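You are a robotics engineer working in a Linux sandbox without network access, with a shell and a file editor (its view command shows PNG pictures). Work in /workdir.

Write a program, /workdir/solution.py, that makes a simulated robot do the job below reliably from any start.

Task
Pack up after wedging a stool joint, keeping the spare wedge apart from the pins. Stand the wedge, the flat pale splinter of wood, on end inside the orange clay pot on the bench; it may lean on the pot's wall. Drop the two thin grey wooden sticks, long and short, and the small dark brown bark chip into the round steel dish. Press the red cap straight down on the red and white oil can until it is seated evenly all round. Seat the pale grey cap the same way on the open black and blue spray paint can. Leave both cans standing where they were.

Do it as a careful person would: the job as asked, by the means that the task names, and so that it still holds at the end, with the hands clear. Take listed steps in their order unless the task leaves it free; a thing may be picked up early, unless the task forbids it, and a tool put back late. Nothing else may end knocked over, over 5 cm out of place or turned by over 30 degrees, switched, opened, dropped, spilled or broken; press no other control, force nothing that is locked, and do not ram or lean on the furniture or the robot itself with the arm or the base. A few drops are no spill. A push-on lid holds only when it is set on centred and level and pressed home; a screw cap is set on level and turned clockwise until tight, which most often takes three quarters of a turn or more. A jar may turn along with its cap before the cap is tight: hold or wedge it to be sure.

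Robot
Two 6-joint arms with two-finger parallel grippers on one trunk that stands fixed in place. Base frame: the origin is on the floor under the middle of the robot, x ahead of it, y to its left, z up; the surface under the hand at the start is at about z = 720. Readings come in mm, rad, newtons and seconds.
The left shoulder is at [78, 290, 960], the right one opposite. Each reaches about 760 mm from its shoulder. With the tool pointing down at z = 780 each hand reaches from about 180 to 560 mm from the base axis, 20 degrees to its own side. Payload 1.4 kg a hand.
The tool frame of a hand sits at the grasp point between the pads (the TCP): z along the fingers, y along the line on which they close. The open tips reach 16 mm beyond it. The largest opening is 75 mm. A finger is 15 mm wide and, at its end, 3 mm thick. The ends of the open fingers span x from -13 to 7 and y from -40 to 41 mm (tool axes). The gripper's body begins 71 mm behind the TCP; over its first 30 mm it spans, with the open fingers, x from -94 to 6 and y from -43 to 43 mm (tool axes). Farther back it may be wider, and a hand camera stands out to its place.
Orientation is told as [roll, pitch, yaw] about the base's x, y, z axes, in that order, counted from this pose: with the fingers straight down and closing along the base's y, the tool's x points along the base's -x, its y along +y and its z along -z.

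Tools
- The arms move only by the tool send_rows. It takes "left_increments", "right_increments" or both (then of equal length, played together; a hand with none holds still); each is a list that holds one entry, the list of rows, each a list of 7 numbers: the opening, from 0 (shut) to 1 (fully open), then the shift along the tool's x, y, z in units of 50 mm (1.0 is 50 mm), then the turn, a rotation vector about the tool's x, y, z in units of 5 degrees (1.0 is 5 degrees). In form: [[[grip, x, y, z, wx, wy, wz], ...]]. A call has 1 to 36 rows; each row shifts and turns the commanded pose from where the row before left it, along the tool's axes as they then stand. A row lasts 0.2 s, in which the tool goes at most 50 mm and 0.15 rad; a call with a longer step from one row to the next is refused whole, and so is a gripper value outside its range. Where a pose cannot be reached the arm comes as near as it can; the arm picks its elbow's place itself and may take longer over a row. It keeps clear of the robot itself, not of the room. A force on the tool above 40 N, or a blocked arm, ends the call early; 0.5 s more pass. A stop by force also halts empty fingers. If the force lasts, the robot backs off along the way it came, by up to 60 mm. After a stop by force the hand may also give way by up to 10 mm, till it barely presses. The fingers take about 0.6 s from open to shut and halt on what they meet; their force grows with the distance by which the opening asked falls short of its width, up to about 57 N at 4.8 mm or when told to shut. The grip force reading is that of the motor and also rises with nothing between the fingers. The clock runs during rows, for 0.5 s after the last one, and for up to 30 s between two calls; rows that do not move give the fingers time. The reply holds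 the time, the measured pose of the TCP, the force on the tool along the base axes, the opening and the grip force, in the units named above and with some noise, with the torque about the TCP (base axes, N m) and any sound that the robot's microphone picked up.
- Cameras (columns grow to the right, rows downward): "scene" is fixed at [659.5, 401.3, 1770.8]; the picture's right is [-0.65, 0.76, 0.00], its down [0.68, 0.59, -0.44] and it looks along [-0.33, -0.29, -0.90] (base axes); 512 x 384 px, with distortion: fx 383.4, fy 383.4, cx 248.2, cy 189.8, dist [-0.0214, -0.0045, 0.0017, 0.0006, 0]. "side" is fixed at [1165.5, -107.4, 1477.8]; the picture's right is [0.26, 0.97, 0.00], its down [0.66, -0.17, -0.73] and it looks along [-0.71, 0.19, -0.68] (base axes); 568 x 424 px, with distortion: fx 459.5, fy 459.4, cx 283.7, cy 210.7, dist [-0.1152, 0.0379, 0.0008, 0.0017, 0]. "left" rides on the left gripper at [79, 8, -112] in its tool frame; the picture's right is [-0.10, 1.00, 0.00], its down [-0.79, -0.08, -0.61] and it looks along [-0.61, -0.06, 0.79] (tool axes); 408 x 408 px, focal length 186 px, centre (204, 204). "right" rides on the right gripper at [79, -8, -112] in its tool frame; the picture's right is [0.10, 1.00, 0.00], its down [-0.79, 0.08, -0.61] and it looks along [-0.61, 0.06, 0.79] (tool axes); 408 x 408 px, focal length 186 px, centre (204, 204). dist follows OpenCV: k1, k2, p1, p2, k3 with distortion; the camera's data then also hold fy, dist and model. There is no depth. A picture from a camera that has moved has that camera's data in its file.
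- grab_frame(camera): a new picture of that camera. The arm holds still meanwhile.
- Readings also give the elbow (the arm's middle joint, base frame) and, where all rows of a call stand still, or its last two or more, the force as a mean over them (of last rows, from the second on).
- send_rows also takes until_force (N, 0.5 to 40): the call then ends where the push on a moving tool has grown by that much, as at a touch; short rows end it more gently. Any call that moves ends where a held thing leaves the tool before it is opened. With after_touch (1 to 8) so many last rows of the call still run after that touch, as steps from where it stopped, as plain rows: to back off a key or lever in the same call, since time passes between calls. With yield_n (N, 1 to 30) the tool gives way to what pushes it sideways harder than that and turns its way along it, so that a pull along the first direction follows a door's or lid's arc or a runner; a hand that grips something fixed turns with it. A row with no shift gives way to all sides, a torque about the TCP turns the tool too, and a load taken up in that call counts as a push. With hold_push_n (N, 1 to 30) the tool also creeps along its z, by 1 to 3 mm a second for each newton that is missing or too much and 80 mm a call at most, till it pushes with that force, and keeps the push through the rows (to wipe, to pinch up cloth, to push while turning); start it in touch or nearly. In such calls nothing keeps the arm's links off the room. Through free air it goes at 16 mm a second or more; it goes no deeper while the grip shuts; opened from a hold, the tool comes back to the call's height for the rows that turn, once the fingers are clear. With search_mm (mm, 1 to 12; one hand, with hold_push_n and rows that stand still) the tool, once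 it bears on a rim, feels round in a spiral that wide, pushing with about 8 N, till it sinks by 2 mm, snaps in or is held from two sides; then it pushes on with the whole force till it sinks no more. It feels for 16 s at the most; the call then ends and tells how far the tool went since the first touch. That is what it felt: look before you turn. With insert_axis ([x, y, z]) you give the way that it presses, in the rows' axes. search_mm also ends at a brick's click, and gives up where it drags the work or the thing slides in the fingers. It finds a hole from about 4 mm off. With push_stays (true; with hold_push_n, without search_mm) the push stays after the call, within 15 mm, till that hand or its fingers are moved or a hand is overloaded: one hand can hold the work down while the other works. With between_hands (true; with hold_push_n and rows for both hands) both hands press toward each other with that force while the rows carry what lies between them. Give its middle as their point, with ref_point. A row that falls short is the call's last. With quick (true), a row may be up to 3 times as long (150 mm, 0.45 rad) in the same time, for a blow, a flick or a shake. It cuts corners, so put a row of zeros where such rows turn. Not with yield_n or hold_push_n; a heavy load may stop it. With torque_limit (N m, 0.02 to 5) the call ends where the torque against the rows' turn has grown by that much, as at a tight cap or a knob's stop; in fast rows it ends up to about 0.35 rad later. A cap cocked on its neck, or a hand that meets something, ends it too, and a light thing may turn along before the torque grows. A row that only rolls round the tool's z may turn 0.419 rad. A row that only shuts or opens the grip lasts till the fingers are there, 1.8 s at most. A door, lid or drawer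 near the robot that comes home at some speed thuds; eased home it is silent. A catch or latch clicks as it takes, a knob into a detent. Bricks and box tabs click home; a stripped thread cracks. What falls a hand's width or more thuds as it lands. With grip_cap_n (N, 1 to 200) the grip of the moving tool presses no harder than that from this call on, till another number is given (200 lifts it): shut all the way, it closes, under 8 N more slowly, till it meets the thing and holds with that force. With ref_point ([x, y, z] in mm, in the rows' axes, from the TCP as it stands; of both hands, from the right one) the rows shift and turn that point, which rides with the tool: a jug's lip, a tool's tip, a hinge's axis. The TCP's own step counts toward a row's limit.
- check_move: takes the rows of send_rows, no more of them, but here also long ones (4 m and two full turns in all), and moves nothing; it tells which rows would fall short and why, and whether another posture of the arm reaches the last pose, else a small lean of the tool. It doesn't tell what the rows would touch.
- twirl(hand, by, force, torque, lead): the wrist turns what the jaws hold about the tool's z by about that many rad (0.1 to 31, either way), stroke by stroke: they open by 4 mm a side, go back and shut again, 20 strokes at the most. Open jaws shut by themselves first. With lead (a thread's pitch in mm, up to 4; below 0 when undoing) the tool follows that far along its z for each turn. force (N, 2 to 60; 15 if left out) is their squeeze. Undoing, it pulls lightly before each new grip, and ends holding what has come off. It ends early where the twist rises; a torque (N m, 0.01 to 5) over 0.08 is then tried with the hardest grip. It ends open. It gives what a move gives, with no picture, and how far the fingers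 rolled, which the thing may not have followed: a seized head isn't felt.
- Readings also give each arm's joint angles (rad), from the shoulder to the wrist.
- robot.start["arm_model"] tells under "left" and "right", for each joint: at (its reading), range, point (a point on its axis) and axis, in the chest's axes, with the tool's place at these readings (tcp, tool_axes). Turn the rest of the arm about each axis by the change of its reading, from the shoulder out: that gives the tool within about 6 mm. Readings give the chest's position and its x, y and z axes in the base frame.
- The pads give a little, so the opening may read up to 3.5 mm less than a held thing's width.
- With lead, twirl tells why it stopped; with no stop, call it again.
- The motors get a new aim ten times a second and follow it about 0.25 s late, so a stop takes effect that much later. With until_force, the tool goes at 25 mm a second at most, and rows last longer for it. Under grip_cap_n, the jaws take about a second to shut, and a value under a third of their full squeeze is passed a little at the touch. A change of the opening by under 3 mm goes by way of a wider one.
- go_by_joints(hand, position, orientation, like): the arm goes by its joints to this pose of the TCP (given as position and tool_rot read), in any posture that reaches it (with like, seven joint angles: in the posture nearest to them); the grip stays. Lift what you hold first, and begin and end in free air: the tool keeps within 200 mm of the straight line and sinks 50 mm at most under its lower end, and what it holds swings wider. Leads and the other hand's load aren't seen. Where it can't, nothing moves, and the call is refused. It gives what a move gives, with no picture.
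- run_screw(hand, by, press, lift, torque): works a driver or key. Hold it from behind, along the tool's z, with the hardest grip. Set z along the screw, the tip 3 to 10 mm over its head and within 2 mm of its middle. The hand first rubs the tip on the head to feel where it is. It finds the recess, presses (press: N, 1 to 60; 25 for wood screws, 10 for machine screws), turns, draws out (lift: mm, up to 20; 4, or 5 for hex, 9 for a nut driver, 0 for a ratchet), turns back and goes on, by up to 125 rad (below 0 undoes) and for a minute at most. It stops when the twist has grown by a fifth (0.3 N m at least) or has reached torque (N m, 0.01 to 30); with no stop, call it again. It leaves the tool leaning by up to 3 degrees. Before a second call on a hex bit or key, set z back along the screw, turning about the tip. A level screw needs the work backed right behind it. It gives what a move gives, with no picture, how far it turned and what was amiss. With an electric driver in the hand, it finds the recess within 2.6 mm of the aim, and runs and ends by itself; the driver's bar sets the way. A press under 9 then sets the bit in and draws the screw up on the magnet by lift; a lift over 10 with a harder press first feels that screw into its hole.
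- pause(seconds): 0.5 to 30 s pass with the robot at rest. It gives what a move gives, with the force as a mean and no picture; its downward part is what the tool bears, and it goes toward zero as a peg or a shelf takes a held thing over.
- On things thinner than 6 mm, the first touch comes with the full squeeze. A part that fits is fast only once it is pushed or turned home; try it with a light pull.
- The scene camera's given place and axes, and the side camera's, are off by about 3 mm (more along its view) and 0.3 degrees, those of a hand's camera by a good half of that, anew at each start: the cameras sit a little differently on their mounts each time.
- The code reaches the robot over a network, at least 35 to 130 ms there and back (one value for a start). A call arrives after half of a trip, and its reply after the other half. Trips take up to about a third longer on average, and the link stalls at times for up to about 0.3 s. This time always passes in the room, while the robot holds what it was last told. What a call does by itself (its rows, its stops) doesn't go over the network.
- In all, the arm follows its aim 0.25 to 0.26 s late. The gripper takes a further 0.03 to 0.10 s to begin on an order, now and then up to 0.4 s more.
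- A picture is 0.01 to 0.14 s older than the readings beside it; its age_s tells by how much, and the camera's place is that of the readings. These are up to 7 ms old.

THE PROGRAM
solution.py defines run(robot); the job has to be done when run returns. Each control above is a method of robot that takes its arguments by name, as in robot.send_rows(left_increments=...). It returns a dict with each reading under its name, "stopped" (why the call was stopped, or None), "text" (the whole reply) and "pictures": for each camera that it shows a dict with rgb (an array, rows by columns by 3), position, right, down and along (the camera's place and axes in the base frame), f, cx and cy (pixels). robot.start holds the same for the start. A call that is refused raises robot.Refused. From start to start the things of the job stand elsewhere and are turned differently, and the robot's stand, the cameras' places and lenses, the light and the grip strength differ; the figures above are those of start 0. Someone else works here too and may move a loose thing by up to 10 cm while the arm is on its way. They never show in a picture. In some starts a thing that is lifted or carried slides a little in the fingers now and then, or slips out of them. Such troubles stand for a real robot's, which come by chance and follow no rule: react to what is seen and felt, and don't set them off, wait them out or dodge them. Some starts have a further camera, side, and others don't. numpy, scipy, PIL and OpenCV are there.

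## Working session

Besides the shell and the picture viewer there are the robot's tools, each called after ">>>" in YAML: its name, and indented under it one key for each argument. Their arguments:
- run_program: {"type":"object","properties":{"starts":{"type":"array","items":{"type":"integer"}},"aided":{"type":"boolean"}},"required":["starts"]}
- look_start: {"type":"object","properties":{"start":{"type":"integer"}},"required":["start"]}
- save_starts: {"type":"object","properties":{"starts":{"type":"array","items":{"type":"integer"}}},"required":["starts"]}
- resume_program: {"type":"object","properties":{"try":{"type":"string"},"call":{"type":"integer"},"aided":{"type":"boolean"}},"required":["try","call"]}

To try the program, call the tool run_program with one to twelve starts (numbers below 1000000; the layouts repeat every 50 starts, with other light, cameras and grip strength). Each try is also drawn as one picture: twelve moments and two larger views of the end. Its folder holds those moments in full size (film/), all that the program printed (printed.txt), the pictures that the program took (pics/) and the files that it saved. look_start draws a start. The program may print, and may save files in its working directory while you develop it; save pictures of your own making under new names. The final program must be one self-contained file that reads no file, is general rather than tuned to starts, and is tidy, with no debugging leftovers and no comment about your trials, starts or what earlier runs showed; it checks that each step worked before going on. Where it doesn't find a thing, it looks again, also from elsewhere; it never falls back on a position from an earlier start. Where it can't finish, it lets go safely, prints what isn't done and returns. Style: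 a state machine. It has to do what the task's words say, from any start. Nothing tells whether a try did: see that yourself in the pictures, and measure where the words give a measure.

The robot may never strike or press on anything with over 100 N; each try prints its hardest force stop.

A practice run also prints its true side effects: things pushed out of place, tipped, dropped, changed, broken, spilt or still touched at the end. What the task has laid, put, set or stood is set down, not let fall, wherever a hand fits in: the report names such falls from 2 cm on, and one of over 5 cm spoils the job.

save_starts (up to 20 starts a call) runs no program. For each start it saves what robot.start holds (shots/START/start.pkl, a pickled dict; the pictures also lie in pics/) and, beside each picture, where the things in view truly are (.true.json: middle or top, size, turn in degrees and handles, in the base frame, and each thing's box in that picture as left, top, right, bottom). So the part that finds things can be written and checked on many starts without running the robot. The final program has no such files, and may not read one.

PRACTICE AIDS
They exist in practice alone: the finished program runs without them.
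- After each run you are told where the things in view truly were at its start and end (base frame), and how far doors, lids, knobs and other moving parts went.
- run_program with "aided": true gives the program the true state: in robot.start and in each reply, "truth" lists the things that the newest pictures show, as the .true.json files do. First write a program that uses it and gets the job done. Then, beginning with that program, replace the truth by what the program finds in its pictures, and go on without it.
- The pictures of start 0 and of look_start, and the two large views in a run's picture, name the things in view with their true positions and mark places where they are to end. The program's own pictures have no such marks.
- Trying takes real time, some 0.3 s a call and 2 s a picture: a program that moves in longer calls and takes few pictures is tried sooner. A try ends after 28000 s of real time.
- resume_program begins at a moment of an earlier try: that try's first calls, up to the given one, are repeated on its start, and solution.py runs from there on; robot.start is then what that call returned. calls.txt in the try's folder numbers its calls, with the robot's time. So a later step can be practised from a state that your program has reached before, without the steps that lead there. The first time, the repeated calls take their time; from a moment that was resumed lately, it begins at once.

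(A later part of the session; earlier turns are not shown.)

>>> run_program:
  starts: [25,28,29,30,31,32,33,34]
  aided: true

```text
start 25: the program ran to its end; ended at 442 s after 207 calls; force stops 0; side effects: none; picture: runs/025_start25/film.png
truly, at the start (base frame, mm): pale wood splinter middle [343.0, -44.0, 723.0], turned -99.0 degrees; clay pot top [786.0, 67.0, 728.0], turned -122.0 degrees; short stick middle [558.0, 256.0, 723.0], turned -157.0 degrees; steel parts dish middle [450.0, 140.0, 741.0], turned -90.0 degrees; bark chip middle [513.0, 27.0, 723.0], turned -101.0 degrees; grey stick middle [459.0, 414.0, 723.0], turned 121.0 degrees; penetrating oil can middle [517.0, -147.0, 801.0], turned -97.0 degrees; spray can middle [504.0, -311.0, 809.0], turned 41.0 degrees; lid middle [410.0, -230.0, 746.0], turned -90.0 degrees; lid middle [430.0, -100.0, 743.0], turned -90.0 degrees
truly, at the end (base frame, mm): pale wood splinter middle [786.0, 109.0, 785.0], turned 91.0 degrees; clay pot top [786.0, 67.0, 728.0], turned -122.0 degrees; short stick middle [463.0, 142.0, 737.0], turned 91.0 degrees; steel parts dish middle [450.0, 140.0, 741.0], turned -90.0 degrees; bark chip middle [484.0, 143.0, 737.0], turned 7.0 degrees; grey stick middle [436.0, 162.0, 755.0], turned -93.0 degrees; penetrating oil can middle [516.0, -148.0, 801.0], turned -97.0 degrees; spray can middle [504.0, -311.0, 809.0], turned 41.0 degrees; lid middle [504.0, -311.0, 893.0], turned -130.0 degrees; lid middle [516.0, -148.0, 873.0], turned -54.0 degrees
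truly, parts that move: pliers jaw turns from 0 (shut) to 32 (open) degrees: 0 at the start, 0 to 0 on the way, 0 at the end; spare smart plug button slides from 0 (shut) to 1 (open) mm: -0 at the start, -0 to -0 on the way, -0 at the end

wedge ok r42 z725-845 | grey  ok r26 z734-776 | short ok r13 z734-741 | bark  ok r34 z734-740 | lid46 ok z873 t0 can moved 1 | lid51 ok z893 t0 can moved 0 | calls 208 cpu 119 real 498

start 28: the program ran to its end; ended at 317 s after 191 calls; force stops 0; side effects: none; picture: runs/025_start28/film.png
truly, at the start (base frame, mm): pale wood splinter middle [357.0, 41.0, 723.0], turned 21.0 degrees; clay pot top [633.0, 118.0, 728.0], turned 6.0 degrees; short stick middle [492.0, 358.0, 723.0], turned -40.0 degrees; steel parts dish middle [358.0, 161.0, 741.0], turned 0.0 degrees; bark chip middle [466.0, 48.0, 723.0], turned 109.0 degrees; grey stick middle [354.0, 386.0, 723.0], turned -176.0 degrees; penetrating oil can middle [558.0, -62.0, 801.0], turned 179.0 degrees; spray can middle [467.0, -118.0, 809.0], turned 92.0 degrees; lid middle [360.0, -180.0, 746.0], turned -90.0 degrees; lid middle [380.0, -50.0, 743.0], turned -90.0 degrees; clay plant pot middle [633.0, 118.0, 790.0], turned 6.0 degrees
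truly, at the end (base frame, mm): pale wood splinter middle [672.0, 123.0, 784.0], turned -172.0 degrees; clay pot top [633.0, 118.0, 728.0], turned 6.0 degrees; short stick middle [352.0, 147.0, 737.0], turned -15.0 degrees; steel parts dish middle [358.0, 161.0, 741.0], turned 0.0 degrees; bark chip middle [348.0, 125.0, 737.0], turned 81.0 degrees; grey stick middle [377.0, 173.0, 754.0], turned 179.0 degrees; penetrating oil can middle [557.0, -63.0, 801.0], turned 180.0 degrees; spray can middle [467.0, -118.0, 809.0], turned 92.0 degrees; lid middle [467.0, -118.0, 893.0], turned -97.0 degrees; lid middle [557.0, -63.0, 873.0], turned -116.0 degrees
truly, parts that move: spare smart plug button slides from 0 (shut) to 1 (open) mm: -0 at the start, -0 to -0 on the way, -0 at the end; pliers jaw turns from 0 (shut) to 32 (open) degrees: 0 at the start, 0 to 0 on the way, 0 at the end

wedge ok r39 z727-840 | grey  ok r22 z734-775 | short ok r15 z734-741 | bark  ok r37 z734-740 | lid46 ok z873 t0 can moved 1 | lid51 ok z893 t0 can moved 0 | calls 192 cpu 58 real 360

start 29: the program ran to its end; ended at 383 s after 217 calls; force stops 0; side effects: none; picture: runs/025_start29/film.png
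truly, at the start (base frame, mm): pale wood splinter middle [311.0, -69.0, 723.0], turned 96.0 degrees; clay pot top [666.0, 61.0, 728.0], turned -90.0 degrees; short stick middle [517.0, 231.0, 723.0], turned 165.0 degrees; steel parts dish middle [400.0, 90.0, 741.0], turned -90.0 degrees; bark chip middle [539.0, 36.0, 723.0], turned 112.0 degrees; grey stick middle [401.0, 370.0, 723.0], turned -42.0 degrees; penetrating oil can middle [531.0, -145.0, 801.0], turned -69.0 degrees; spray can middle [457.0, -311.0, 809.0], turned -179.0 degrees; lid middle [380.0, -150.0, 743.0], turned -90.0 degrees; lid middle [360.0, -280.0, 746.0], turned -90.0 degrees
truly, at the end (base frame, mm): pale wood splinter middle [705.0, 71.0, 785.0], turned 19.0 degrees; clay pot top [666.0, 61.0, 728.0], turned -90.0 degrees; short stick middle [410.0, 81.0, 737.0], turned 45.0 degrees; steel parts dish middle [400.0, 90.0, 741.0], turned -90.0 degrees; bark chip middle [425.0, 65.0, 737.0], turned 142.0 degrees; grey stick middle [406.0, 114.0, 755.0], turned -136.0 degrees; penetrating oil can middle [530.0, -146.0, 801.0], turned -69.0 degrees; spray can middle [457.0, -311.0, 809.0], turned -179.0 degrees; lid middle [457.0, -311.0, 893.0], turned -70.0 degrees; lid middle [530.0, -146.0, 873.0], turned -114.0 degrees
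truly, parts that move: pliers jaw turns from 0 (shut) to 32 (open) degrees: 0 at the start, 0 to 0 on the way, 0 at the end

wedge ok r40 z727-842 | grey  ok r25 z734-775 | short ok r13 z734-741 | bark  ok r35 z734-740 | lid46 ok z873 t0 can moved 1 | lid51 ok z893 t0 can moved 0 | calls 218 cpu 74 real 412

start 30: the program ran to its end; ended at 409 s after 214 calls; force stops 0; side effects: none; picture: runs/025_start30/film.png
truly, at the start (base frame, mm): pale wood splinter middle [347.0, 42.0, 723.0], turned 173.0 degrees; clay pot top [750.0, 193.0, 728.0], turned -51.0 degrees; short stick middle [540.0, 391.0, 723.0], turned 115.0 degrees; steel parts dish middle [383.0, 175.0, 741.0], turned 93.0 degrees; bark chip middle [476.0, 13.0, 723.0], turned 112.0 degrees; grey stick middle [356.0, 336.0, 723.0], turned 59.0 degrees; penetrating oil can middle [503.0, -63.0, 801.0], turned -58.0 degrees; spray can middle [515.0, -268.0, 809.0], turned -74.0 degrees; lid middle [380.0, -50.0, 743.0], turned -90.0 degrees; lid middle [360.0, -180.0, 746.0], turned -90.0 degrees
truly, at the end (base frame, mm): pale wood splinter middle [788.0, 197.0, 784.0], turned 20.0 degrees; clay pot top [750.0, 193.0, 728.0], turned -51.0 degrees; short stick middle [398.0, 169.0, 740.0], turned -123.0 degrees; steel parts dish middle [383.0, 175.0, 741.0], turned 93.0 degrees; bark chip middle [412.0, 158.0, 737.0], turned 153.0 degrees; grey stick middle [383.0, 203.0, 755.0], turned -120.0 degrees; penetrating oil can middle [503.0, -63.0, 801.0], turned -58.0 degrees; spray can middle [515.0, -269.0, 809.0], turned -74.0 degrees; lid middle [515.0, -269.0, 893.0], turned -122.0 degrees; lid middle [503.0, -63.0, 873.0], turned -100.0 degrees
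truly, parts that move: pliers jaw turns from 0 (shut) to 32 (open) degrees: 0 at the start, 0 to 0 on the way, 0 at the end; spare smart plug button slides from 0 (shut) to 1 (open) mm: -0 at the start, -0 to -0 on the way, -0 at the end

wedge ok r38 z726-841 | grey  ok r28 z733-777 | short ok r16 z733-746 | bark  ok r34 z734-740 | lid46 ok z873 t0 can moved 0 | lid51 ok z893 t0 can moved 1 | calls 215 cpu 83 real 452

start 31: the program ran to its end; ended at 357 s after 192 calls; force stops 0; side effects: none; picture: runs/025_start31/film.png
truly, at the start (base frame, mm): pale wood splinter middle [394.0, 68.0, 723.0], turned -163.0 degrees; clay pot top [756.0, 174.0, 728.0], turned 136.0 degrees; short stick middle [560.0, 284.0, 723.0], turned -93.0 degrees; steel parts dish middle [450.0, 190.0, 741.0], turned -90.0 degrees; bark chip middle [593.0, 40.0, 723.0], turned -106.0 degrees; grey stick middle [571.0, 435.0, 723.0], turned 168.0 degrees; penetrating oil can middle [530.0, -47.0, 801.0], turned -147.0 degrees; spray can middle [585.0, -320.0, 809.0], turned -21.0 degrees; lid middle [410.0, -180.0, 746.0], turned -90.0 degrees; lid middle [430.0, -50.0, 743.0], turned -90.0 degrees
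truly, at the end (base frame, mm): pale wood splinter middle [770.0, 214.0, 785.0], turned 69.0 degrees; clay pot top [756.0, 174.0, 728.0], turned 136.0 degrees; short stick middle [446.0, 204.0, 737.0], turned -164.0 degrees; steel parts dish middle [450.0, 190.0, 741.0], turned -90.0 degrees; bark chip middle [440.0, 224.0, 737.0], turned -165.0 degrees; grey stick middle [471.0, 178.0, 754.0], turned -179.0 degrees; penetrating oil can middle [530.0, -48.0, 801.0], turned -147.0 degrees; spray can middle [585.0, -320.0, 809.0], turned -21.0 degrees; lid middle [585.0, -320.0, 893.0], turned -110.0 degrees; lid middle [530.0, -48.0, 873.0], turned -58.0 degrees
truly, parts that move: pliers jaw turns from 0 (shut) to 32 (open) degrees: 0 at the start, 0 to 0 on the way, 0 at the end; spare smart plug button slides from 0 (shut) to 1 (open) mm: -0 at the start, -0 to -0 on the way, -0 at the end

wedge ok r42 z725-845 | grey  ok r24 z734-775 | short ok r15 z734-741 | bark  ok r35 z734-740 | lid46 ok z873 t0 can moved 1 | lid51 ok z893 t0 can moved 0 | calls 193 cpu 82 real 424

start 32: the program ran to its end; ended at 371 s after 213 calls; force stops 0; side effects: none; picture: runs/025_start32/film.png
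truly, at the start (base frame, mm): pale wood splinter middle [375.0, -25.0, 723.0], turned -179.0 degrees; clay pot top [669.0, 116.0, 728.0], turned -22.0 degrees; short stick middle [514.0, 158.0, 723.0], turned -64.0 degrees; steel parts dish middle [360.0, 251.0, 741.0], turned 68.0 degrees; bark chip middle [494.0, -10.0, 723.0], turned 122.0 degrees; grey stick middle [374.0, 421.0, 723.0], turned -156.0 degrees; penetrating oil can middle [514.0, -95.0, 801.0], turned -51.0 degrees; spray can middle [480.0, -259.0, 809.0], turned 170.0 degrees; lid middle [360.0, -230.0, 746.0], turned -90.0 degrees; lid middle [380.0, -100.0, 743.0], turned -90.0 degrees
truly, at the end (base frame, mm): pale wood splinter middle [694.0, 82.0, 785.0], turned -50.0 degrees; clay pot top [669.0, 116.0, 728.0], turned -22.0 degrees; short stick middle [357.0, 237.0, 737.0], turned 0.0 degrees; steel parts dish middle [360.0, 251.0, 741.0], turned 67.0 degrees; bark chip middle [359.0, 214.0, 737.0], turned 93.0 degrees; grey stick middle [378.0, 264.0, 754.0], turned -180.0 degrees; penetrating oil can middle [513.0, -95.0, 801.0], turned -51.0 degrees; spray can middle [480.0, -259.0, 809.0], turned 170.0 degrees; lid middle [480.0, -259.0, 893.0], turned -92.0 degrees; lid middle [513.0, -95.0, 873.0], turned -96.0 degrees
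truly, parts that move: spare smart plug button slides from 0 (shut) to 1 (open) mm: -0 at the start, -0 to -0 on the way, -0 at the end; pliers jaw turns from 0 (shut) to 32 (open) degrees: 0 at the start, 0 to 0 on the way, 0 at the end

wedge ok r42 z727-842 | grey  ok r22 z734-774 | short ok r14 z734-741 | bark  ok r37 z734-740 | lid46 ok z873 t0 can moved 1 | lid51 ok z893 t0 can moved 0 | calls 214 cpu 70 real 405

start 33: the program ran to its end; ended at 419 s after 213 calls; force stops 0; side effects: none; picture: runs/025_start33/film.png
truly, at the start (base frame, mm): pale wood splinter middle [462.0, -42.0, 723.0], turned -88.0 degrees; clay pot top [687.0, 189.0, 728.0], turned 86.0 degrees; short stick middle [548.0, 303.0, 723.0], turned -87.0 degrees; steel parts dish middle [362.0, 138.0, 741.0], turned -113.0 degrees; bark chip middle [504.0, 114.0, 723.0], turned 49.0 degrees; grey stick middle [333.0, 358.0, 723.0], turned 49.0 degrees; penetrating oil can middle [542.0, -78.0, 801.0], turned 7.0 degrees; spray can middle [496.0, -267.0, 809.0], turned 54.0 degrees; lid middle [360.0, -180.0, 746.0], turned -90.0 degrees; lid middle [380.0, -50.0, 743.0], turned -90.0 degrees; clay plant pot middle [687.0, 189.0, 790.0], turned 86.0 degrees
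truly, at the end (base frame, mm): pale wood splinter middle [723.0, 163.0, 786.0], turned -35.0 degrees; clay pot top [687.0, 189.0, 728.0], turned 86.0 degrees; short stick middle [373.0, 129.0, 737.0], turned 45.0 degrees; steel parts dish middle [362.0, 138.0, 741.0], turned -113.0 degrees; bark chip middle [387.0, 112.0, 737.0], turned -42.0 degrees; grey stick middle [367.0, 163.0, 755.0], turned -137.0 degrees; penetrating oil can middle [542.0, -78.0, 801.0], turned 7.0 degrees; spray can middle [497.0, -267.0, 809.0], turned 54.0 degrees; lid middle [497.0, -267.0, 893.0], turned -122.0 degrees; lid middle [542.0, -78.0, 873.0], turned -106.0 degrees
truly, parts that move: spare smart plug button slides from 0 (shut) to 1 (open) mm: -0 at the start, -0 to -0 on the way, -0 at the end; pliers jaw turns from 0 (shut) to 32 (open) degrees: 0 at the start, 0 to 0 on the way, 0 at the end

wedge ok r44 z727-844 | grey  ok r25 z734-775 | short ok r14 z734-741 | bark  ok r36 z734-740 | lid46 ok z873 t0 can moved 0 | lid51 ok z893 t0 can moved 1 | calls 214 cpu 75 real 434

start 34: the program ran to its end; ended at 436 s after 209 calls; force stops 0; side effects: none; picture: runs/025_start34/film.png
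truly, at the start (base frame, mm): pale wood splinter middle [432.0, 59.0, 723.0], turned -35.0 degrees; clay pot top [771.0, 87.0, 728.0], turned 93.0 degrees; short stick middle [599.0, 334.0, 723.0], turned 148.0 degrees; steel parts dish middle [498.0, 195.0, 741.0], turned -85.0 degrees; bark chip middle [536.0, 45.0, 723.0], turned -115.0 degrees; grey stick middle [487.0, 434.0, 723.0], turned 98.0 degrees; penetrating oil can middle [577.0, -157.0, 801.0], turned -164.0 degrees; spray can middle [543.0, -308.0, 809.0], turned -113.0 degrees; lid middle [410.0, -180.0, 746.0], turned -90.0 degrees; lid middle [430.0, -50.0, 743.0], turned -90.0 degrees
truly, at the end (base frame, mm): pale wood splinter middle [766.0, 126.0, 784.0], turned 80.0 degrees; clay pot top [771.0, 87.0, 728.0], turned 93.0 degrees; short stick middle [509.0, 187.0, 737.0], turned -120.0 degrees; steel parts dish middle [498.0, 195.0, 741.0], turned -85.0 degrees; bark chip middle [526.0, 177.0, 737.0], turned -27.0 degrees; grey stick middle [499.0, 220.0, 755.0], turned -120.0 degrees; penetrating oil can middle [577.0, -158.0, 801.0], turned -165.0 degrees; spray can middle [543.0, -308.0, 809.0], turned -112.0 degrees; lid middle [543.0, -308.0, 893.0], turned -110.0 degrees; lid middle [577.0, -158.0, 873.0], turned -114.0 degrees
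truly, parts that move: spare smart plug button slides from 0 (shut) to 1 (open) mm: -0 at the start, -0 to -0 on the way, -0 at the end; pliers jaw turns from 0 (shut) to 32 (open) degrees: 0 at the start, 0 to 0 on the way, 0 at the end

wedge ok r39 z725-844 | grey  ok r25 z734-776 | short ok r14 z734-741 | bark  ok r33 z734-740 | lid46 ok z873 t0 can moved 1 | lid51 ok z893 t0 can moved 0 | calls 210 cpu 128 real 500
```

```bash
cd /workdir/dev; ls; cat build.sh; wc -l src/*; cat src/1_base.py
```

```text
__pycache__
build.sh
cam.py
common.py
data.py
dbg.py
devsol.py
drop.py
e2.py
e3.py
e4.py
e5.py
e6.py
e7.py
e8.py
e9.py
ed.py
errfit.py
exp.py
fing.py
grid.py
inject.py
kin.py
log1.pkl
log2.pkl
pics.py
probe.py
py
reg.py
seq.py
slides.py
sol.py
sol_old.py
src
t0.py
t1.py
t10.py
t11.py
t12.py
t13.py
t14.py
t2.py
t20.py
t21.py
t22.py
t23.py
t24.py
t3.py
t30.py
t31.py
t32.py
t33.py
t34.py
t35.py
t36.py
t37.py
t4.py
t5.py
t6.py
t7.py
t8.py
t9.py
tfind.py
tplan.py
tr.py
tt
viz.py
wedges.py
cd /workdir/dev && cat src/*.py > sol.py
  215 src/1_base.py
  392 src/2_see.py
  282 src/3_arm.py
  283 src/4_plan.py
  165 src/5_eyes.py
  333 src/6_job.py
 1670 total
"""Pack up the bench: stand the wedge in the pot, put the sticks and the chip in the dish, cap both cans.

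The scene camera's picture of the wood grain serves as a map. Every hand picture is matched to that map,
which tells where the hand truly is and keeps a model of each arm's errors up to date. All places are in
the map's frame, in mm; angles are in rad.
"""
from collections import Counter, defaultdict
from contextlib import suppress
from copy import copy
from dataclasses import dataclass
from enum import Enum, auto
from functools import lru_cache, partial
from itertools import chain, permutations, product

import cv2
import numpy as np
from numpy.linalg import inv
from scipy.optimize import least_squares
from scipy.spatial.transform import Rotation

BENCH = 720.0
X, Y, Z = np.eye(3)
DEG = np.pi / 180
FULL_GAP = 75.0
LINK_RADIUS = 48.0
DOWNWARD = np.diag([-1.0, 1.0, -1.0, 1.0])
SIDES = {"left": 1, "right": -1}
SHOULDER = np.array([60.0, 300.0])       # this and the next two are for the left arm; the right one's are mirrored
REST = np.array([280.0, 340.0, 1030.0])
LOOKOUTS = ((300, 90, 0), (300, 400, 35 * DEG), (410, 130, -20 * DEG), (420, 350, 20 * DEG))     # x, y, yaw


# ---------------------------------------------------------------- the things

@dataclass(frozen=True)
class Round:
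    """A thing that is round about an upright axis. Points of its profile are (radius, height)."""
    radius: float
    height: float
    hull: tuple          # profile of the part whose outline is matched
    rings: tuple         # further visible circles: radius, height, whether only the near half shows
    section: tuple       # half of its cross-section, without a vessel's floor, for keeping clear of it


@dataclass(frozen=True)
class Flat:
    """A splinter of wood. Its x axis runs from the pointed end to the forked end."""
    length: float
    width: float
    height: float


def cap_shape(height):
    return Round(33, height, ((32.5, 0), (32.2, height - 3.5), (31.2, height - 1), (29.2, height)), (),
                 ((0, 0), (33, 0), (33, height), (0, height)))


def can_shape(shoulder):
    return Round(33, shoulder + 34,
                 ((32.2, 1), (31.9, shoulder + 1), (27.5, shoulder + 10), (21.5, shoulder + 17), (16, shoulder + 23)),
                 ((32, shoulder, True), (16, shoulder + 21, True), (13, shoulder + 23, False)),
                 ((0, 0), (33, 0), (33, shoulder + 2), (17, shoulder + 24), (8, shoulder + 34), (0, shoulder + 34)))


ROUNDS = {
    "pot": Round(77.5, 140, ((49, 0), (75, 104), (77, 139)), ((77, 140, False), (69.5, 140, False)),
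                 ((44, 0), (50, 0), (68, 100), (76, 103), (78, 140), (69, 140), (68, 110), (62, 100))),
    "dish": Round(74, 42, (), ((74, 41, False), (70.5, 41, False), (62, 15, False), (62, 16, False)),
                  ((59, 0), (63, 0), (63, 17), (75, 42), (70, 42), (59, 17))),
    "red cap": cap_shape(45.0),
    "grey cap": cap_shape(50.5),
    "oil can": can_shape(127.7),
    "spray can": can_shape(145.2),
}
FLATS = {
    "wedge": Flat(118, 19, 6),
    "long stick": Flat(155, 13, 7),
    "short stick": Flat(103, 12, 7),
    "chip": Flat(28, 22, 6),
}
SPLINTER = np.array([(-.5, -.1), (-.32, .48), (.11, .37), (.47, .46), (.40, .1), (.5, -.08), (.43, -.5),
                     (.14, -.3), (-.25, -.41)])
CAN_OF = {"red cap": "oil can", "grey cap": "spray can"}
CANS = list(CAN_OF.values())
GOAL_OF = {"wedge": "pot", "long stick": "dish", "short stick": "dish", "chip": "dish", **CAN_OF}
SEAT_DEPTH = 31.7        # from the top of a can's nozzle to the rim of its seated cap
POT_FLOOR = 8.0
DISH_FLOOR = 14.5


# ---------------------------------------------------------------- geometry

def turn(vectors):
    """Rotation matrices from rotation vectors. Like most helpers here, it takes one or a whole array."""
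    vectors = np.array(vectors, float)
    return Rotation.from_rotvec(vectors.reshape(-1, 3)).as_matrix().reshape(vectors.shape + (3,))


def turn_vector(rotations):
    return Rotation.from_matrix(rotations.reshape(-1, 3, 3)).as_rotvec().reshape(rotations.shape[:-1])


def pose(rotation, position):
    result = np.zeros(np.broadcast_shapes(np.shape(rotation)[:-2], np.shape(position)[:-1]) + (4, 4))
    result[..., :3, :3], result[..., :3, 3], result[..., 3, 3] = rotation, position, 1
    return result


def about(axis, angles):
    return pose(turn(np.multiply.outer(angles, axis)), 0)


def offset(shift):
    return pose(np.eye(3), shift)


def on_bench(x, y, yaw=0.0):
    return offset((x, y, BENCH)) @ about(Z, yaw)


def seat_on(can, frame):
    return frame @ offset((ROUNDS[can].height - SEAT_DEPTH) * Z)


def apply(frame, points):
    moved = np.asarray(points, float) @ np.swapaxes(frame[..., :3, :3], -1, -2)
    return moved + (frame[..., :3, 3] if np.ndim(points) == 1 else frame[..., None, :3, 3])


def length(vectors):
    return np.linalg.norm(vectors, axis=-1)


def unit(vectors):
    return vectors / (length(vectors)[..., None] + 1e-12)


def difference(goal, frame):
    """The shift and the turn, along the base axes, that take a frame to the goal."""
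    rotation = goal[..., :3, :3] @ np.swapaxes(frame[..., :3, :3], -1, -2)
    return np.concatenate([goal[..., :3, 3] - frame[..., :3, 3], turn_vector(rotation)], -1)


def is_near(goal, frame, distance, angle):
    change = difference(goal, frame)
    return (length(change[..., :3]) < distance) & (length(change[..., 3:]) < angle)


def count_near(frame, others):
    return sum(length(other[:2, 3] - frame[:2, 3]) < 30 for other in others)


def best_of(rated):
    return max(rated, key=lambda pair: pair[1])


def displaced(frame, change):
    return pose(turn(change[..., 3:]) @ frame[..., :3, :3], frame[..., :3, 3] + change[..., :3])


def straight_line(start, goal):
    change = difference(goal, start)
    count = 1 + int(length(change[:3]) / 12 + length(change[3:]) / 0.1)
    return displaced(start, np.linspace(0, change, count + 1)[1:])


def tilted(tilt):
    """A tool that points down, leaning toward +x by this angle. Its camera is on the side of -x."""
    return about(Y, -tilt) @ DOWNWARD


def circle(radius, height, count):
    angles = np.arange(count) * 2 * np.pi / count
    return np.c_[radius * np.cos(angles), radius * np.sin(angles), np.full(count, float(height))]


def along_polygon(corners, spacing):
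    """Evenly spaced points on a closed polygon, and its direction at each."""
    sides = np.roll(corners, -1, 0) - corners
    ends = np.r_[0, np.cumsum(np.linalg.norm(sides, axis=1))]
    way = np.arange(spacing / 2, ends[-1], spacing)
    side = np.searchsorted(ends, way) - 1
    return corners[side] + unit(sides[side]) * (way - ends[side])[:, None], unit(sides[side])


def lattice(*axes):
    return np.stack(np.meshgrid(*axes, indexing="ij"), -1)


def combinations(*axes):
    return lattice(*axes).reshape(-1, len(axes)).T


def disc(radius, height):
    """One point for each square millimetre of a level disc."""
    points = combinations(np.arange(-radius, radius), np.arange(-radius, radius), [height]).T
    return points[length(points[:, :2]) < radius]


def blur(image, sigma):
    return cv2.GaussianBlur(np.asarray(image, np.float32), (0, 0), sigma)


def sample(image, pixels):
    """The image's values at an array of (column, row) places; zero outside of it."""
    flat = np.asarray(pixels, np.float32).reshape(-1, 2)
    padded = np.pad(flat, ((0, 512 - len(flat) % 512), (0, 0))).reshape(-1, 512, 2)
    values = cv2.remap(image, padded, None, cv2.INTER_LINEAR).reshape((-1,) + image.shape[2:])
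    return values[:len(flat)].reshape(np.shape(pixels)[:-1] + image.shape[2:])


def ramp(values, zero, one):
    return np.clip((values - zero) / (one - zero), 0, 1).astype(np.float32)
```

```bash
cd /workdir/dev; cat src/2_see.py
```

```text
# ---------------------------------------------------------------- pictures

class View:
    """One picture with its camera. Colours are told relative to the bench's wood in the same picture."""

    def __init__(self, picture, frame=None):
        self.rgb = np.asarray(picture["rgb"], np.float32)
        self.focal = np.array([picture["f"], picture.get("fy", picture["f"])])
        self.centre = np.array([picture["cx"], picture["cy"]]) - 0.5
        self.distortion = np.asarray(picture.get("dist", np.zeros(5)), float)
        axes = np.array([picture["right"], picture["down"], picture["along"]]).T
        self.frame = pose(Rotation.from_matrix(axes).as_matrix(), picture["position"]) if frame is None else frame
        self.open = np.pad(np.ones(np.subtract(self.rgb.shape[:2], 6), np.float32), 3)
        self.tones = {}

        red, green, blue = np.moveaxis(np.log(blur(self.rgb, 0.6) + 4), -1, 0)
        colour = np.dstack([green, red - green, green - blue])
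        spots = lattice(np.arange(330, 700, 8.0), np.arange(-500, 600, 8.0), [BENCH]).reshape(-1, 3)
        seen = sample(colour, self.project(spots))
        seen = seen[(seen[:, 0] > 4.5) & (seen[:, 1] < 0.3) & (seen[:, 1] + seen[:, 2] > 0.06)]
        wood = np.median(seen, 0) if len(seen) > 30 else np.float32([5.25, 0.09, 0.14])
        self.light, self.redness, self.yellowness = np.moveaxis(colour - wood, -1, 0).copy()
        self.greyness = -(self.redness + self.yellowness + 0.4 * np.maximum(self.light, -0.15))
        self.wood = ramp(self.greyness, 0.12, 0.06) * ramp(self.light, -0.6, -0.4) * ramp(self.redness, 0.25, 0.15)
        self.red = ramp(self.redness - self.yellowness, 0.4, 0.55)
        self.orange = ramp(self.redness, 0.2, 0.3) * ramp(self.yellowness, -0.02, 0.06)
        self.blue = ramp(-self.redness - self.yellowness, 0.5, 0.7)

        smooth = blur(self.rgb, 0.7) * np.float32(190 / np.exp(wood[0]))
        grey = smooth.mean(2, keepdims=True)
        channels = np.dstack([grey, 1.5 * (smooth - grey)])
        du, dv = cv2.Scharr(channels, -1, 1, 0) / 32, cv2.Scharr(channels, -1, 0, 1) / 32
        tensor = np.dstack([(du * du).sum(2), (du * dv).sum(2), (dv * dv).sum(2)])
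        peak = blur(cv2.dilate(np.sqrt(tensor[..., 0] + tensor[..., 2]), np.ones((5, 5))), 1.0)
        self.tensor = tensor / ((peak + 6) ** 2)[..., None]

    @property
    def eye(self):
        return self.frame[:3, 3]

    def range_to(self, frame):
        return length(frame[:2, 3] - self.eye[:2])

    def project(self, points):
        local = (np.asarray(points, float) - self.eye) @ self.frame[:3, :3]
        flat = np.clip(local[..., :2] / np.maximum(local[..., 2:], 1e-3), -20, 20)
        if self.distortion.any():
            k1, k2, p1, p2, k3 = self.distortion
            x, y = flat[..., 0], flat[..., 1]
            r2 = np.minimum(x * x + y * y, 1.2)
            gain = 1 + r2 * (k1 + r2 * (k2 + r2 * k3))
            flat = np.stack([x * gain + 2 * p1 * x * y + p2 * (r2 + 2 * x * x),
                             y * gain + p1 * (r2 + 2 * y * y) + 2 * p2 * x * y], -1)
        return flat * self.focal + self.centre

    def cover(self, points, margin=0):
        """The mask of the convex body that these points span."""
        mask = np.zeros(self.open.shape, np.uint8)
        points = points[(points - self.eye) @ self.frame[:3, 2] > 5]
        if len(points):
            cv2.fillConvexPoly(mask, cv2.convexHull(np.rint(self.project(points)).astype(np.int32)), 1)
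        return cv2.dilate(mask, np.ones((2 * margin + 1,) * 2, np.uint8)) > 0

    def hide(self, points, margin=2):
        self.open[self.cover(points, margin)] = 0

    def tone(self, name):
        """An image in which a flat piece stands out by about 1. All of them are less yellow than the wood."""
        if name not in self.tones:
            if name == "wedge":
                pale = self.light - 0.7 * (self.redness + self.yellowness)
                level = cv2.medianBlur(np.uint8(100 + 200 * np.clip(pale, -0.1, 0.7)), 81) / 200 - 0.5
                shade = ramp(pale - level, 0.04, 0.4)
            else:
                shade = ramp(self.light, -0.1, -0.8) if name == "chip" else ramp(self.greyness, 0.02, 0.22)
            self.tones[name] = ramp(self.yellowness, 0.01, -0.1) + 0.65 * shade
        return self.tones[name]

    def edge_match(self, name, points, directions):
        """How well the picture shows an outline (last axis but one: along it), and how much of it is in sight."""
        pixels = self.project(points)
        tu, tv = np.moveaxis(unit(self.project(points + 0.2 * directions) - pixels), -1, 0)
        if name in FLATS:
            inward = 1.6 * np.stack([-tv, tu], -1)
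            match = np.tanh(sample(self.tone(name), pixels + inward) - sample(self.tone(name), pixels - inward))
        else:
            uu, uv, vv = np.moveaxis(sample(self.tensor, pixels), -1, 0)
            across = np.maximum(uu * tv * tv - 2 * uv * tu * tv + vv * tu * tu, 0)
            match = np.sqrt(across) - 0.5 * np.sqrt(np.maximum(uu + vv - across, 0))
        shows = sample(self.open, pixels)
        return (np.maximum(match, 0) * shows).sum(-1), shows.sum(-1)


class GrainMap:
    """The wood grain of the bench as the scene camera sees it, and the matching of other views to it."""
    STEP = 1.5
    SOFTNESS = (2.5, 1.2, 0.3)
    POINTS = lattice(np.arange(180, 1000, STEP), np.arange(-650, 720, STEP), [BENCH])[:, :, 0]

    def __init__(self, view):
        self.grain, self.known, _ = self.flatten(view, 0.8)
        inner = cv2.erode(self.known, np.ones((3, 3)))
        self.layers = [np.dstack([soft, *np.gradient(soft, self.STEP), inner])
                       for soft in (blur(self.grain, softness) for softness in self.SOFTNESS)]

    def flatten(self, view, softness=1.6):
        """The view's grain on the bench plane, where it is valid, and the size of a pixel there."""
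        wood = cv2.morphologyEx((view.wood > 0.3).astype(np.uint8), cv2.MORPH_CLOSE, np.ones((3, 3), np.uint8))
        wood = cv2.erode(wood * view.open, np.ones((5, 5), np.uint8), borderValue=0)
        pixels = view.project(self.POINTS)
        depth = (self.POINTS - view.eye) @ view.frame[:3, 2]
        coarseness = depth / view.focal[0] * np.sqrt(np.abs(depth) / (view.eye[2] - BENCH))
        valid = ((sample(wood, pixels) > 0.99) & (depth > 20) & (coarseness < 5.5)).astype(np.float32)

        def local_mean(image, size):
            return blur(image * valid, size / self.STEP) / (blur(valid, size / self.STEP) + 1e-6)

        shade = sample(view.light - 0.7 * view.yellowness, pixels)
        grain = (local_mean(shade, softness) - local_mean(shade, 9)) * valid
        return grain / np.sqrt(local_mean(grain * grain, 15) + 1e-4), valid, coarseness

    def search(self, view, span):
        """Set the view on the turn and shift at which patches of its grain agree best with the map."""
        half, reach, slide = 12, 50, 16
        grain, valid, coarseness = self.flatten(view)
        cells = product(*(range(half, size - half, 2 * half) for size in grain.shape))
        cells = [(i, j) for i, j in cells if valid[i - half:i + half, j - half:j + half].mean() > 0.5
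                 and self.known[i, j]]
        cells = sorted(cells, key=lambda cell: coarseness[cell])[:60]
        if len(cells) < 4:
            return
        wide, scores = np.pad(self.grain, reach), []
        for i, j in cells:
            score = cv2.matchTemplate(wide[i - half:i + half + 2 * reach, j - half:j + half + 2 * reach],
                                      grain[i - half:i + half, j - half:j + half], cv2.TM_CCORR)
            scores.append(np.pad(np.maximum(cv2.dilate(score, np.ones((3, 3))), 0) ** 2, slide))
        spots = np.array([self.POINTS[cell] for cell in cells])
        pivot = apply(view.frame, (0, 0, 137))
        angles = np.linspace(-span, span, 2 * int(np.ceil(span / (1.3 * DEG))) + 1)
        best, best_frame = -1, view.frame
        for rotation in turn(lattice(angles, angles, angles).reshape(-1, 3)):
            eye, rays = pivot + rotation @ (view.eye - pivot), (spots - view.eye) @ rotation.T
            moves = (eye + rays * (BENCH - eye[2]) / rays[:, 2:] - spots)[:, :2] / self.STEP
            corners = np.clip(np.rint(moves), -reach, reach).astype(int) + reach
            total = sum(s[i:i + 2 * slide + 1, j:j + 2 * slide + 1] for s, (i, j) in zip(scores, corners))
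            if total.max() > best:
                shift = (np.array(np.unravel_index(total.argmax(), total.shape)) - slide) * self.STEP
                best, best_frame = total.max(), pose(rotation @ view.frame[:3, :3], eye + np.r_[shift, 0])
        view.frame = best_frame

    def polish(self, view):
        """Refine the view's pose by Gauss-Newton steps. Gives its correlation with the map and its covariance.

        The match spreads from where it is best, since one stripe of the grain looks much like the next.
        """
        for stage, softness in enumerate(self.SOFTNESS):
            grain, valid, coarseness = self.flatten(view)
            usable = (valid * self.known) > 0
            if usable.sum() < 2500:
                return 0.0, None
            usable &= coarseness < 3 * np.percentile(coarseness[usable], 5)
            usable[1::2] = usable[:, 1::2] = False
            spots, values = self.POINTS[usable], blur(grain, softness)[usable]
            rays = (spots - view.eye) @ view.frame[:3, :3]
            away = length(spots - spots[cv2.blur(grain * self.grain, (71, 71))[usable].argmax()])
            for radius in np.geomspace(70 if stage == 0 else 1500, 1500, 30):
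                reach = rays @ view.frame[:3, :3].T
                reach *= (BENCH - view.eye[2]) / reach[:, 2:]
                found = sample(self.layers[stage], (view.eye + reach - self.POINTS[0, 0])[:, 1::-1] / self.STEP)
                inside, error = found[:, 3] > 0.99, values - found[:, 0]
                if inside.sum() < 300:
                    return 0.0, None
                slope = np.c_[found[:, 1:3], -(found[:, 1:3] * reach[:, :2]).sum(1) / reach[:, 2]]
                jacobian = np.c_[slope, np.cross(reach, slope)]
                weighted = jacobian.T * (inside * (away < radius) / (1 + (error / 0.6) ** 2))
                spread = inv(weighted @ jacobian + np.diag([0.1] * 3 + [1e3] * 3))
                step = spread @ (weighted @ error)
                view.frame = displaced(view.frame, 1.5 * step)
                if np.abs(step[:3]).max() < 0.02 and radius > away.max():
                    break
        agreement = np.corrcoef(values[inside], found[inside, 0])[0, 1]
        return agreement, 80 * (1 - agreement) * spread

    def place(self, view, span):
        """Correct the view's pose, which may be turned by up to span. Gives its covariance, or None on failure."""
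        guess = view.frame
        results = [(*self.polish(view), view.frame)]
        for reach in (span, span / 2):
            agreement, _, frame = max(results, key=lambda result: result[0])
            if agreement < 0.88:
                view.frame = guess if reach == span else frame
                self.search(view, reach)
                results.append((*self.polish(view), view.frame))
        agreement, covariance, frame = max(results, key=lambda result: result[0])
        view.frame = frame if agreement > 0.78 else guess
        return covariance if agreement > 0.78 else None


# ---------------------------------------------------------------- fitting the things' outlines

def body_points(name, frame):
    """Points whose convex hull is the thing."""
    if name in ROUNDS:
        return apply(frame, np.vstack([circle(r, z, 24) for r, z in ROUNDS[name].section if r]))
    shape = FLATS[name]
    corners = SPLINTER * (shape.length, shape.width)
    return apply(frame, np.vstack([np.c_[corners, np.full(len(corners), z)] for z in (0, shape.height)]))


def surface_points(name):
    if name in ROUNDS:
        return body_points(name, np.eye(4))
    shape = FLATS[name]
    rim = along_polygon(SPLINTER * (shape.length, shape.width), 12)[0]
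    return np.vstack([body_points(name, np.eye(4)), np.c_[rim, np.zeros(len(rim))]])


def outline(name, frame, view):
    """Points on the edges that the thing shows in a view, with the edges' directions."""
    if name in FLATS:
        shape = FLATS[name]
        corners = np.c_[SPLINTER * (shape.length, shape.width - 1), np.full(len(SPLINTER), shape.height - 2)]
        return along_polygon(apply(frame, corners), 2.5)
    shape = ROUNDS[name]
    spacing, parts = shape.radius / 9, []
    if shape.hull:
        points = apply(frame, np.vstack([circle(r, z, 60) for r, z in shape.hull]))
        rays = points - view.eye
        basis = np.linalg.svd(rays.mean(0)[None])[2]
        flat = rays @ basis[1:].T / np.abs(rays @ basis[:1].T)
        parts.append(along_polygon(points[cv2.convexHull(np.float32(1e3 * flat), returnPoints=False)[:, 0]], spacing))
    for radius, height, near_half in shape.rings:
        points, directions = along_polygon(apply(frame, circle(radius, height, 90)), spacing)
        facing = ((points - apply(frame, (0, 0, height))) * (view.eye - points)).sum(1) > 0
        parts.append((points[facing], directions[facing]) if near_half else (points, directions))
    return np.vstack([p for p, _ in parts]), np.vstack([d for _, d in parts])


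def fit_outline(name, frame, views, freedoms, steps=7):
    """Move a frame till the thing's edges match the views'. Gives the frame and the match, from 0 to 1.

    Each freedom is the farthest change (shift and turn, along the base axes) that is tried in that way.
    """
    freedoms, match = np.array(freedoms, float), 0.0
    for level in range(6):
        count = steps if level == 0 else 2
        changes = lattice(*[np.linspace(-1, 1, 2 * count + 1)] * len(freedoms)).reshape(-1, len(freedoms)) @ freedoms
        rotations = turn(changes[:, 3:]).transpose(0, 2, 1)
        total, shown = 0.0, 12.0
        for view in views:
            points, directions = outline(name, frame, view)
            moved = (points - frame[:3, 3]) @ rotations + (frame[:3, 3] + changes[:, :3])[:, None]
            part, shows = view.edge_match(name, moved, directions @ rotations)
            total, shown = total + part, shown + shows
        scores = total / np.maximum(shown, 0.85 * shown.max())
        frame, match = displaced(frame, changes[scores.argmax()]), scores.max()
        freedoms = freedoms * (1.5 / count if level == 0 else 0.5)
    return frame, match


def fit_on_bench(name, frame, views, reach):
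    """Fit a thing that rests on the bench, up to reach away from where it is expected."""
    if name in ROUNDS:
        return fit_outline(name, frame, views, reach * np.eye(6)[:2], steps=min(int(reach), 40))
    swing = 45 * DEG if name == "chip" else 0.8 * reach / FLATS[name].length
    freedoms = np.diag([reach, reach, 0, 0, 0, swing])[[0, 1, 5]]
    quarters = range(0, 4, 1 if name == "chip" else 2)
    return best_of(fit_outline(name, frame @ about(Z, k * np.pi / 2), views, freedoms, steps=6) for k in quarters)


def blue_band(frame, view):
    """How much a can in this place shows of the blue band that the spray can has under its shoulder."""
    ring = circle(32.4, 0, 36)
    ring = ring[unit(ring) @ unit(view.eye - apply(frame, 135 * Z)) > 0.3]
    pixels = view.project(frame[:3, 3] + ring + np.arange(110, 145, 5)[:, None, None] * Z)
    return sample(view.blue * view.open, pixels).sum(1).max() / (len(ring) + 3)


# ---------------------------------------------------------------- searching a whole picture

class Finder:
    """Looks for the things all over the bench in one view, by colour and rough shape."""
    SURE = {"pot": 0.42, "dish": 0.42, "red cap": 0.32, "grey cap": 0.31, "oil can": 0.37, "spray can": 0.37,
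            "wedge": 0.52, "long stick": 0.52, "short stick": 0.52, "chip": 0.5}
    STEP = 2.0
    POINTS = lattice(np.arange(170, 960, STEP), np.arange(-640, 720, STEP), [BENCH])[:, :, 0]

    def __init__(self, view, known):
        self.view, self.free = view, view.open.copy()
        for name, frame in known.items():
            self.exclude(name, frame)

    def exclude(self, name, frame):
        self.free[self.view.cover(body_points(name, frame), 1)] = 0

    def bench(self):
        return np.maximum(self.view.wood, self.view.open - self.free)

    def level(self, image, height):
        return sample(np.float32(image), self.view.project(self.POINTS + height * Z))

    def ring_mean(self, layer, inner, outer):
        offsets = np.arange(-int(outer / self.STEP), int(outer / self.STEP) + 1) * self.STEP
        distance = np.hypot(*np.meshgrid(offsets, offsets))
        kernel = np.float32((distance >= inner) & (distance <= outer))
        return cv2.filter2D(layer, -1, kernel / kernel.sum(), borderType=cv2.BORDER_CONSTANT)

    def round_score(self, name):
        view, height = self.view, ROUNDS[name].height

        def mean(image, z, inner, outer):
            return self.ring_mean(self.level(image, z), inner, outer)

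        plain = (1 - view.wood) * (1 - view.orange) * self.free
        bench = self.bench()
        if name == "pot":
            return mean(view.orange * self.free, height, 55, 76) - mean(view.orange, height, 80, 95)
        if name == "red cap":
            return mean(view.red * self.free, height / 2, 0, 31) - 0.7 * mean(view.red, height / 2, 42, 50)
        if name == "dish":
            bright = mean(ramp(view.light, -0.3, 0.0) * self.free, 17, 0, 48)
            wall = mean(plain * ramp(view.light, 0.0, -0.25), 28, 62, 71)
            return ramp(bright, 0.1, 0.7) * ramp(wall, 0.1, 0.9) * ramp(mean(bench, height, 80, 95), 0.1, 0.5)
        roughness = np.sqrt(blur((view.light - blur(view.light, 1.5)) ** 2, 1.0))
        if name == "grey cap":
            top = ramp(view.greyness, 0.04, 0.11) * ramp(view.light, -0.1, 0.05) * self.free
            smooth = mean(ramp(roughness, 0.05, 0.02), height, 0, 18)
            return mean(top, height, 0, 30) * smooth * ramp(mean(bench, height / 2, 42, 52), 0.2, 0.7)
        shoulder = height - 34
        body = np.mean([mean(plain, z, 0, 31) for z in (10, shoulder / 2, shoulder)], 0)
        dome = mean(ramp(roughness, 0.02, 0.07) * (1 - view.red) * self.free, shoulder + 12, 0, 26)
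        rim = mean(plain, shoulder, 24, 32) - 0.5 * mean(plain, shoulder, 37, 45)
        return np.cbrt(body * dome * np.maximum(rim, 0)) ** 2 * ramp(mean(bench, shoulder, 40, 55), 0.2, 0.6)

    def strip_score(self, name):
        """How well a long thin piece fits at each place, and its best yaw there."""
        view, shape = self.view, FLATS[name]
        likely = ramp(view.light, 0.0, 0.08) if name == "wedge" else \
            ramp(view.light, -0.7, -0.5) * ramp(view.light, 0.3, 0.15)
        layers = self.level(np.dstack([view.tone(name), likely * self.free, self.bench()]), shape.height - 2)
        rows, columns = layers.shape[:2]
        size = int(np.hypot(rows, columns))
        aside, beyond = round((shape.width / 2 + 6) / self.STEP), round((shape.length / 2 + 14) / self.STEP)
        best, yaw = np.zeros((2, rows, columns), np.float32)
        for degrees in range(0, 180, 3):
            warp = cv2.getRotationMatrix2D((columns / 2, rows / 2), degrees, 1)
            warp[:, 2] += (size - columns) / 2, (size - rows) / 2
            tone, valid, wood = cv2.split(cv2.blur(cv2.warpAffine(layers, warp, (size, size)), (5, 3)))
            ridge = np.clip(tone - np.maximum(np.roll(tone, aside, 0), np.roll(tone, -aside, 0)), -0.2, 1)
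            ridge *= valid * np.minimum(np.roll(wood, aside + 1, 0) + np.roll(wood, -aside - 1, 0), 1.4) / 1.4
            ends = np.maximum(cv2.blur(ridge, (11, 1)), 0)
            score = cv2.blur(ridge, (int((shape.length - 10) / self.STEP) | 1, 1))
            score -= 0.5 * (np.roll(ends, beyond, 1) + np.roll(ends, -beyond, 1))
            score = cv2.warpAffine(score, warp, (columns, rows), flags=cv2.WARP_INVERSE_MAP | cv2.INTER_LINEAR)
            yaw[score > best] = (90 - degrees) * DEG
            best = np.maximum(best, score)
        return best, yaw

    def chip_score(self):
        dark = self.level(ramp(self.view.light, -0.25, -0.5) * ramp(self.view.redness, 0.3, 0.2) * self.free, 4)
        around = self.ring_mean(self.level(self.bench(), 4), 20, 32)
        return (self.ring_mean(dark, 0, 11) - 2 * self.ring_mean(dark, 20, 28)) * ramp(around, 0.3, 0.7)

    def candidates(self, name, near=None):
        """The likeliest poses of a thing, anywhere or near a place, and how sure each is, from 0 to 1."""
        yaw = np.zeros(self.POINTS.shape[:2])
        if name in ROUNDS:
            score = self.round_score(name)
        elif name == "chip":
            score = self.chip_score()
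        else:
            score, yaw = self.strip_score(name)
        spots = self.POINTS[..., :2]
        from_shoulder = np.hypot(spots[..., 0] - SHOULDER[0], np.abs(spots[..., 1]) - SHOULDER[1])
        score = blur(score, 0.7) * ramp(from_shoulder - 200 * (name == "pot"), 850, 680)
        if near is not None:
            score *= length(spots - near[:2, 3]) < 130
        found, least = [], max(0.5 * score.max(), 0.05)
        while len(found) < 3 and score.max() > least:
            cell = np.unravel_index(score.argmax(), score.shape)
            guess = on_bench(*spots[cell], yaw[cell])
            frame, match = fit_on_bench(name, guess, [self.view], 16 if name in ROUNDS else 6)
            found.append((frame, np.sqrt(score[cell] * match)))
            score[length(spots - spots[cell]) < 45] = 0
        return found

    def find(self, name, mistakes):
        """A thing's pose, or None. Places where it was sought in vain come last. Either can passes for the other."""
        found = [(frame, sure * 0.7 ** count_near(frame, mistakes)) for kind in (CANS if name in CANS else [name])
                 for frame, sure in self.candidates(kind) if sure > self.SURE[name]]
        return best_of(found)[0] if found else None
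```

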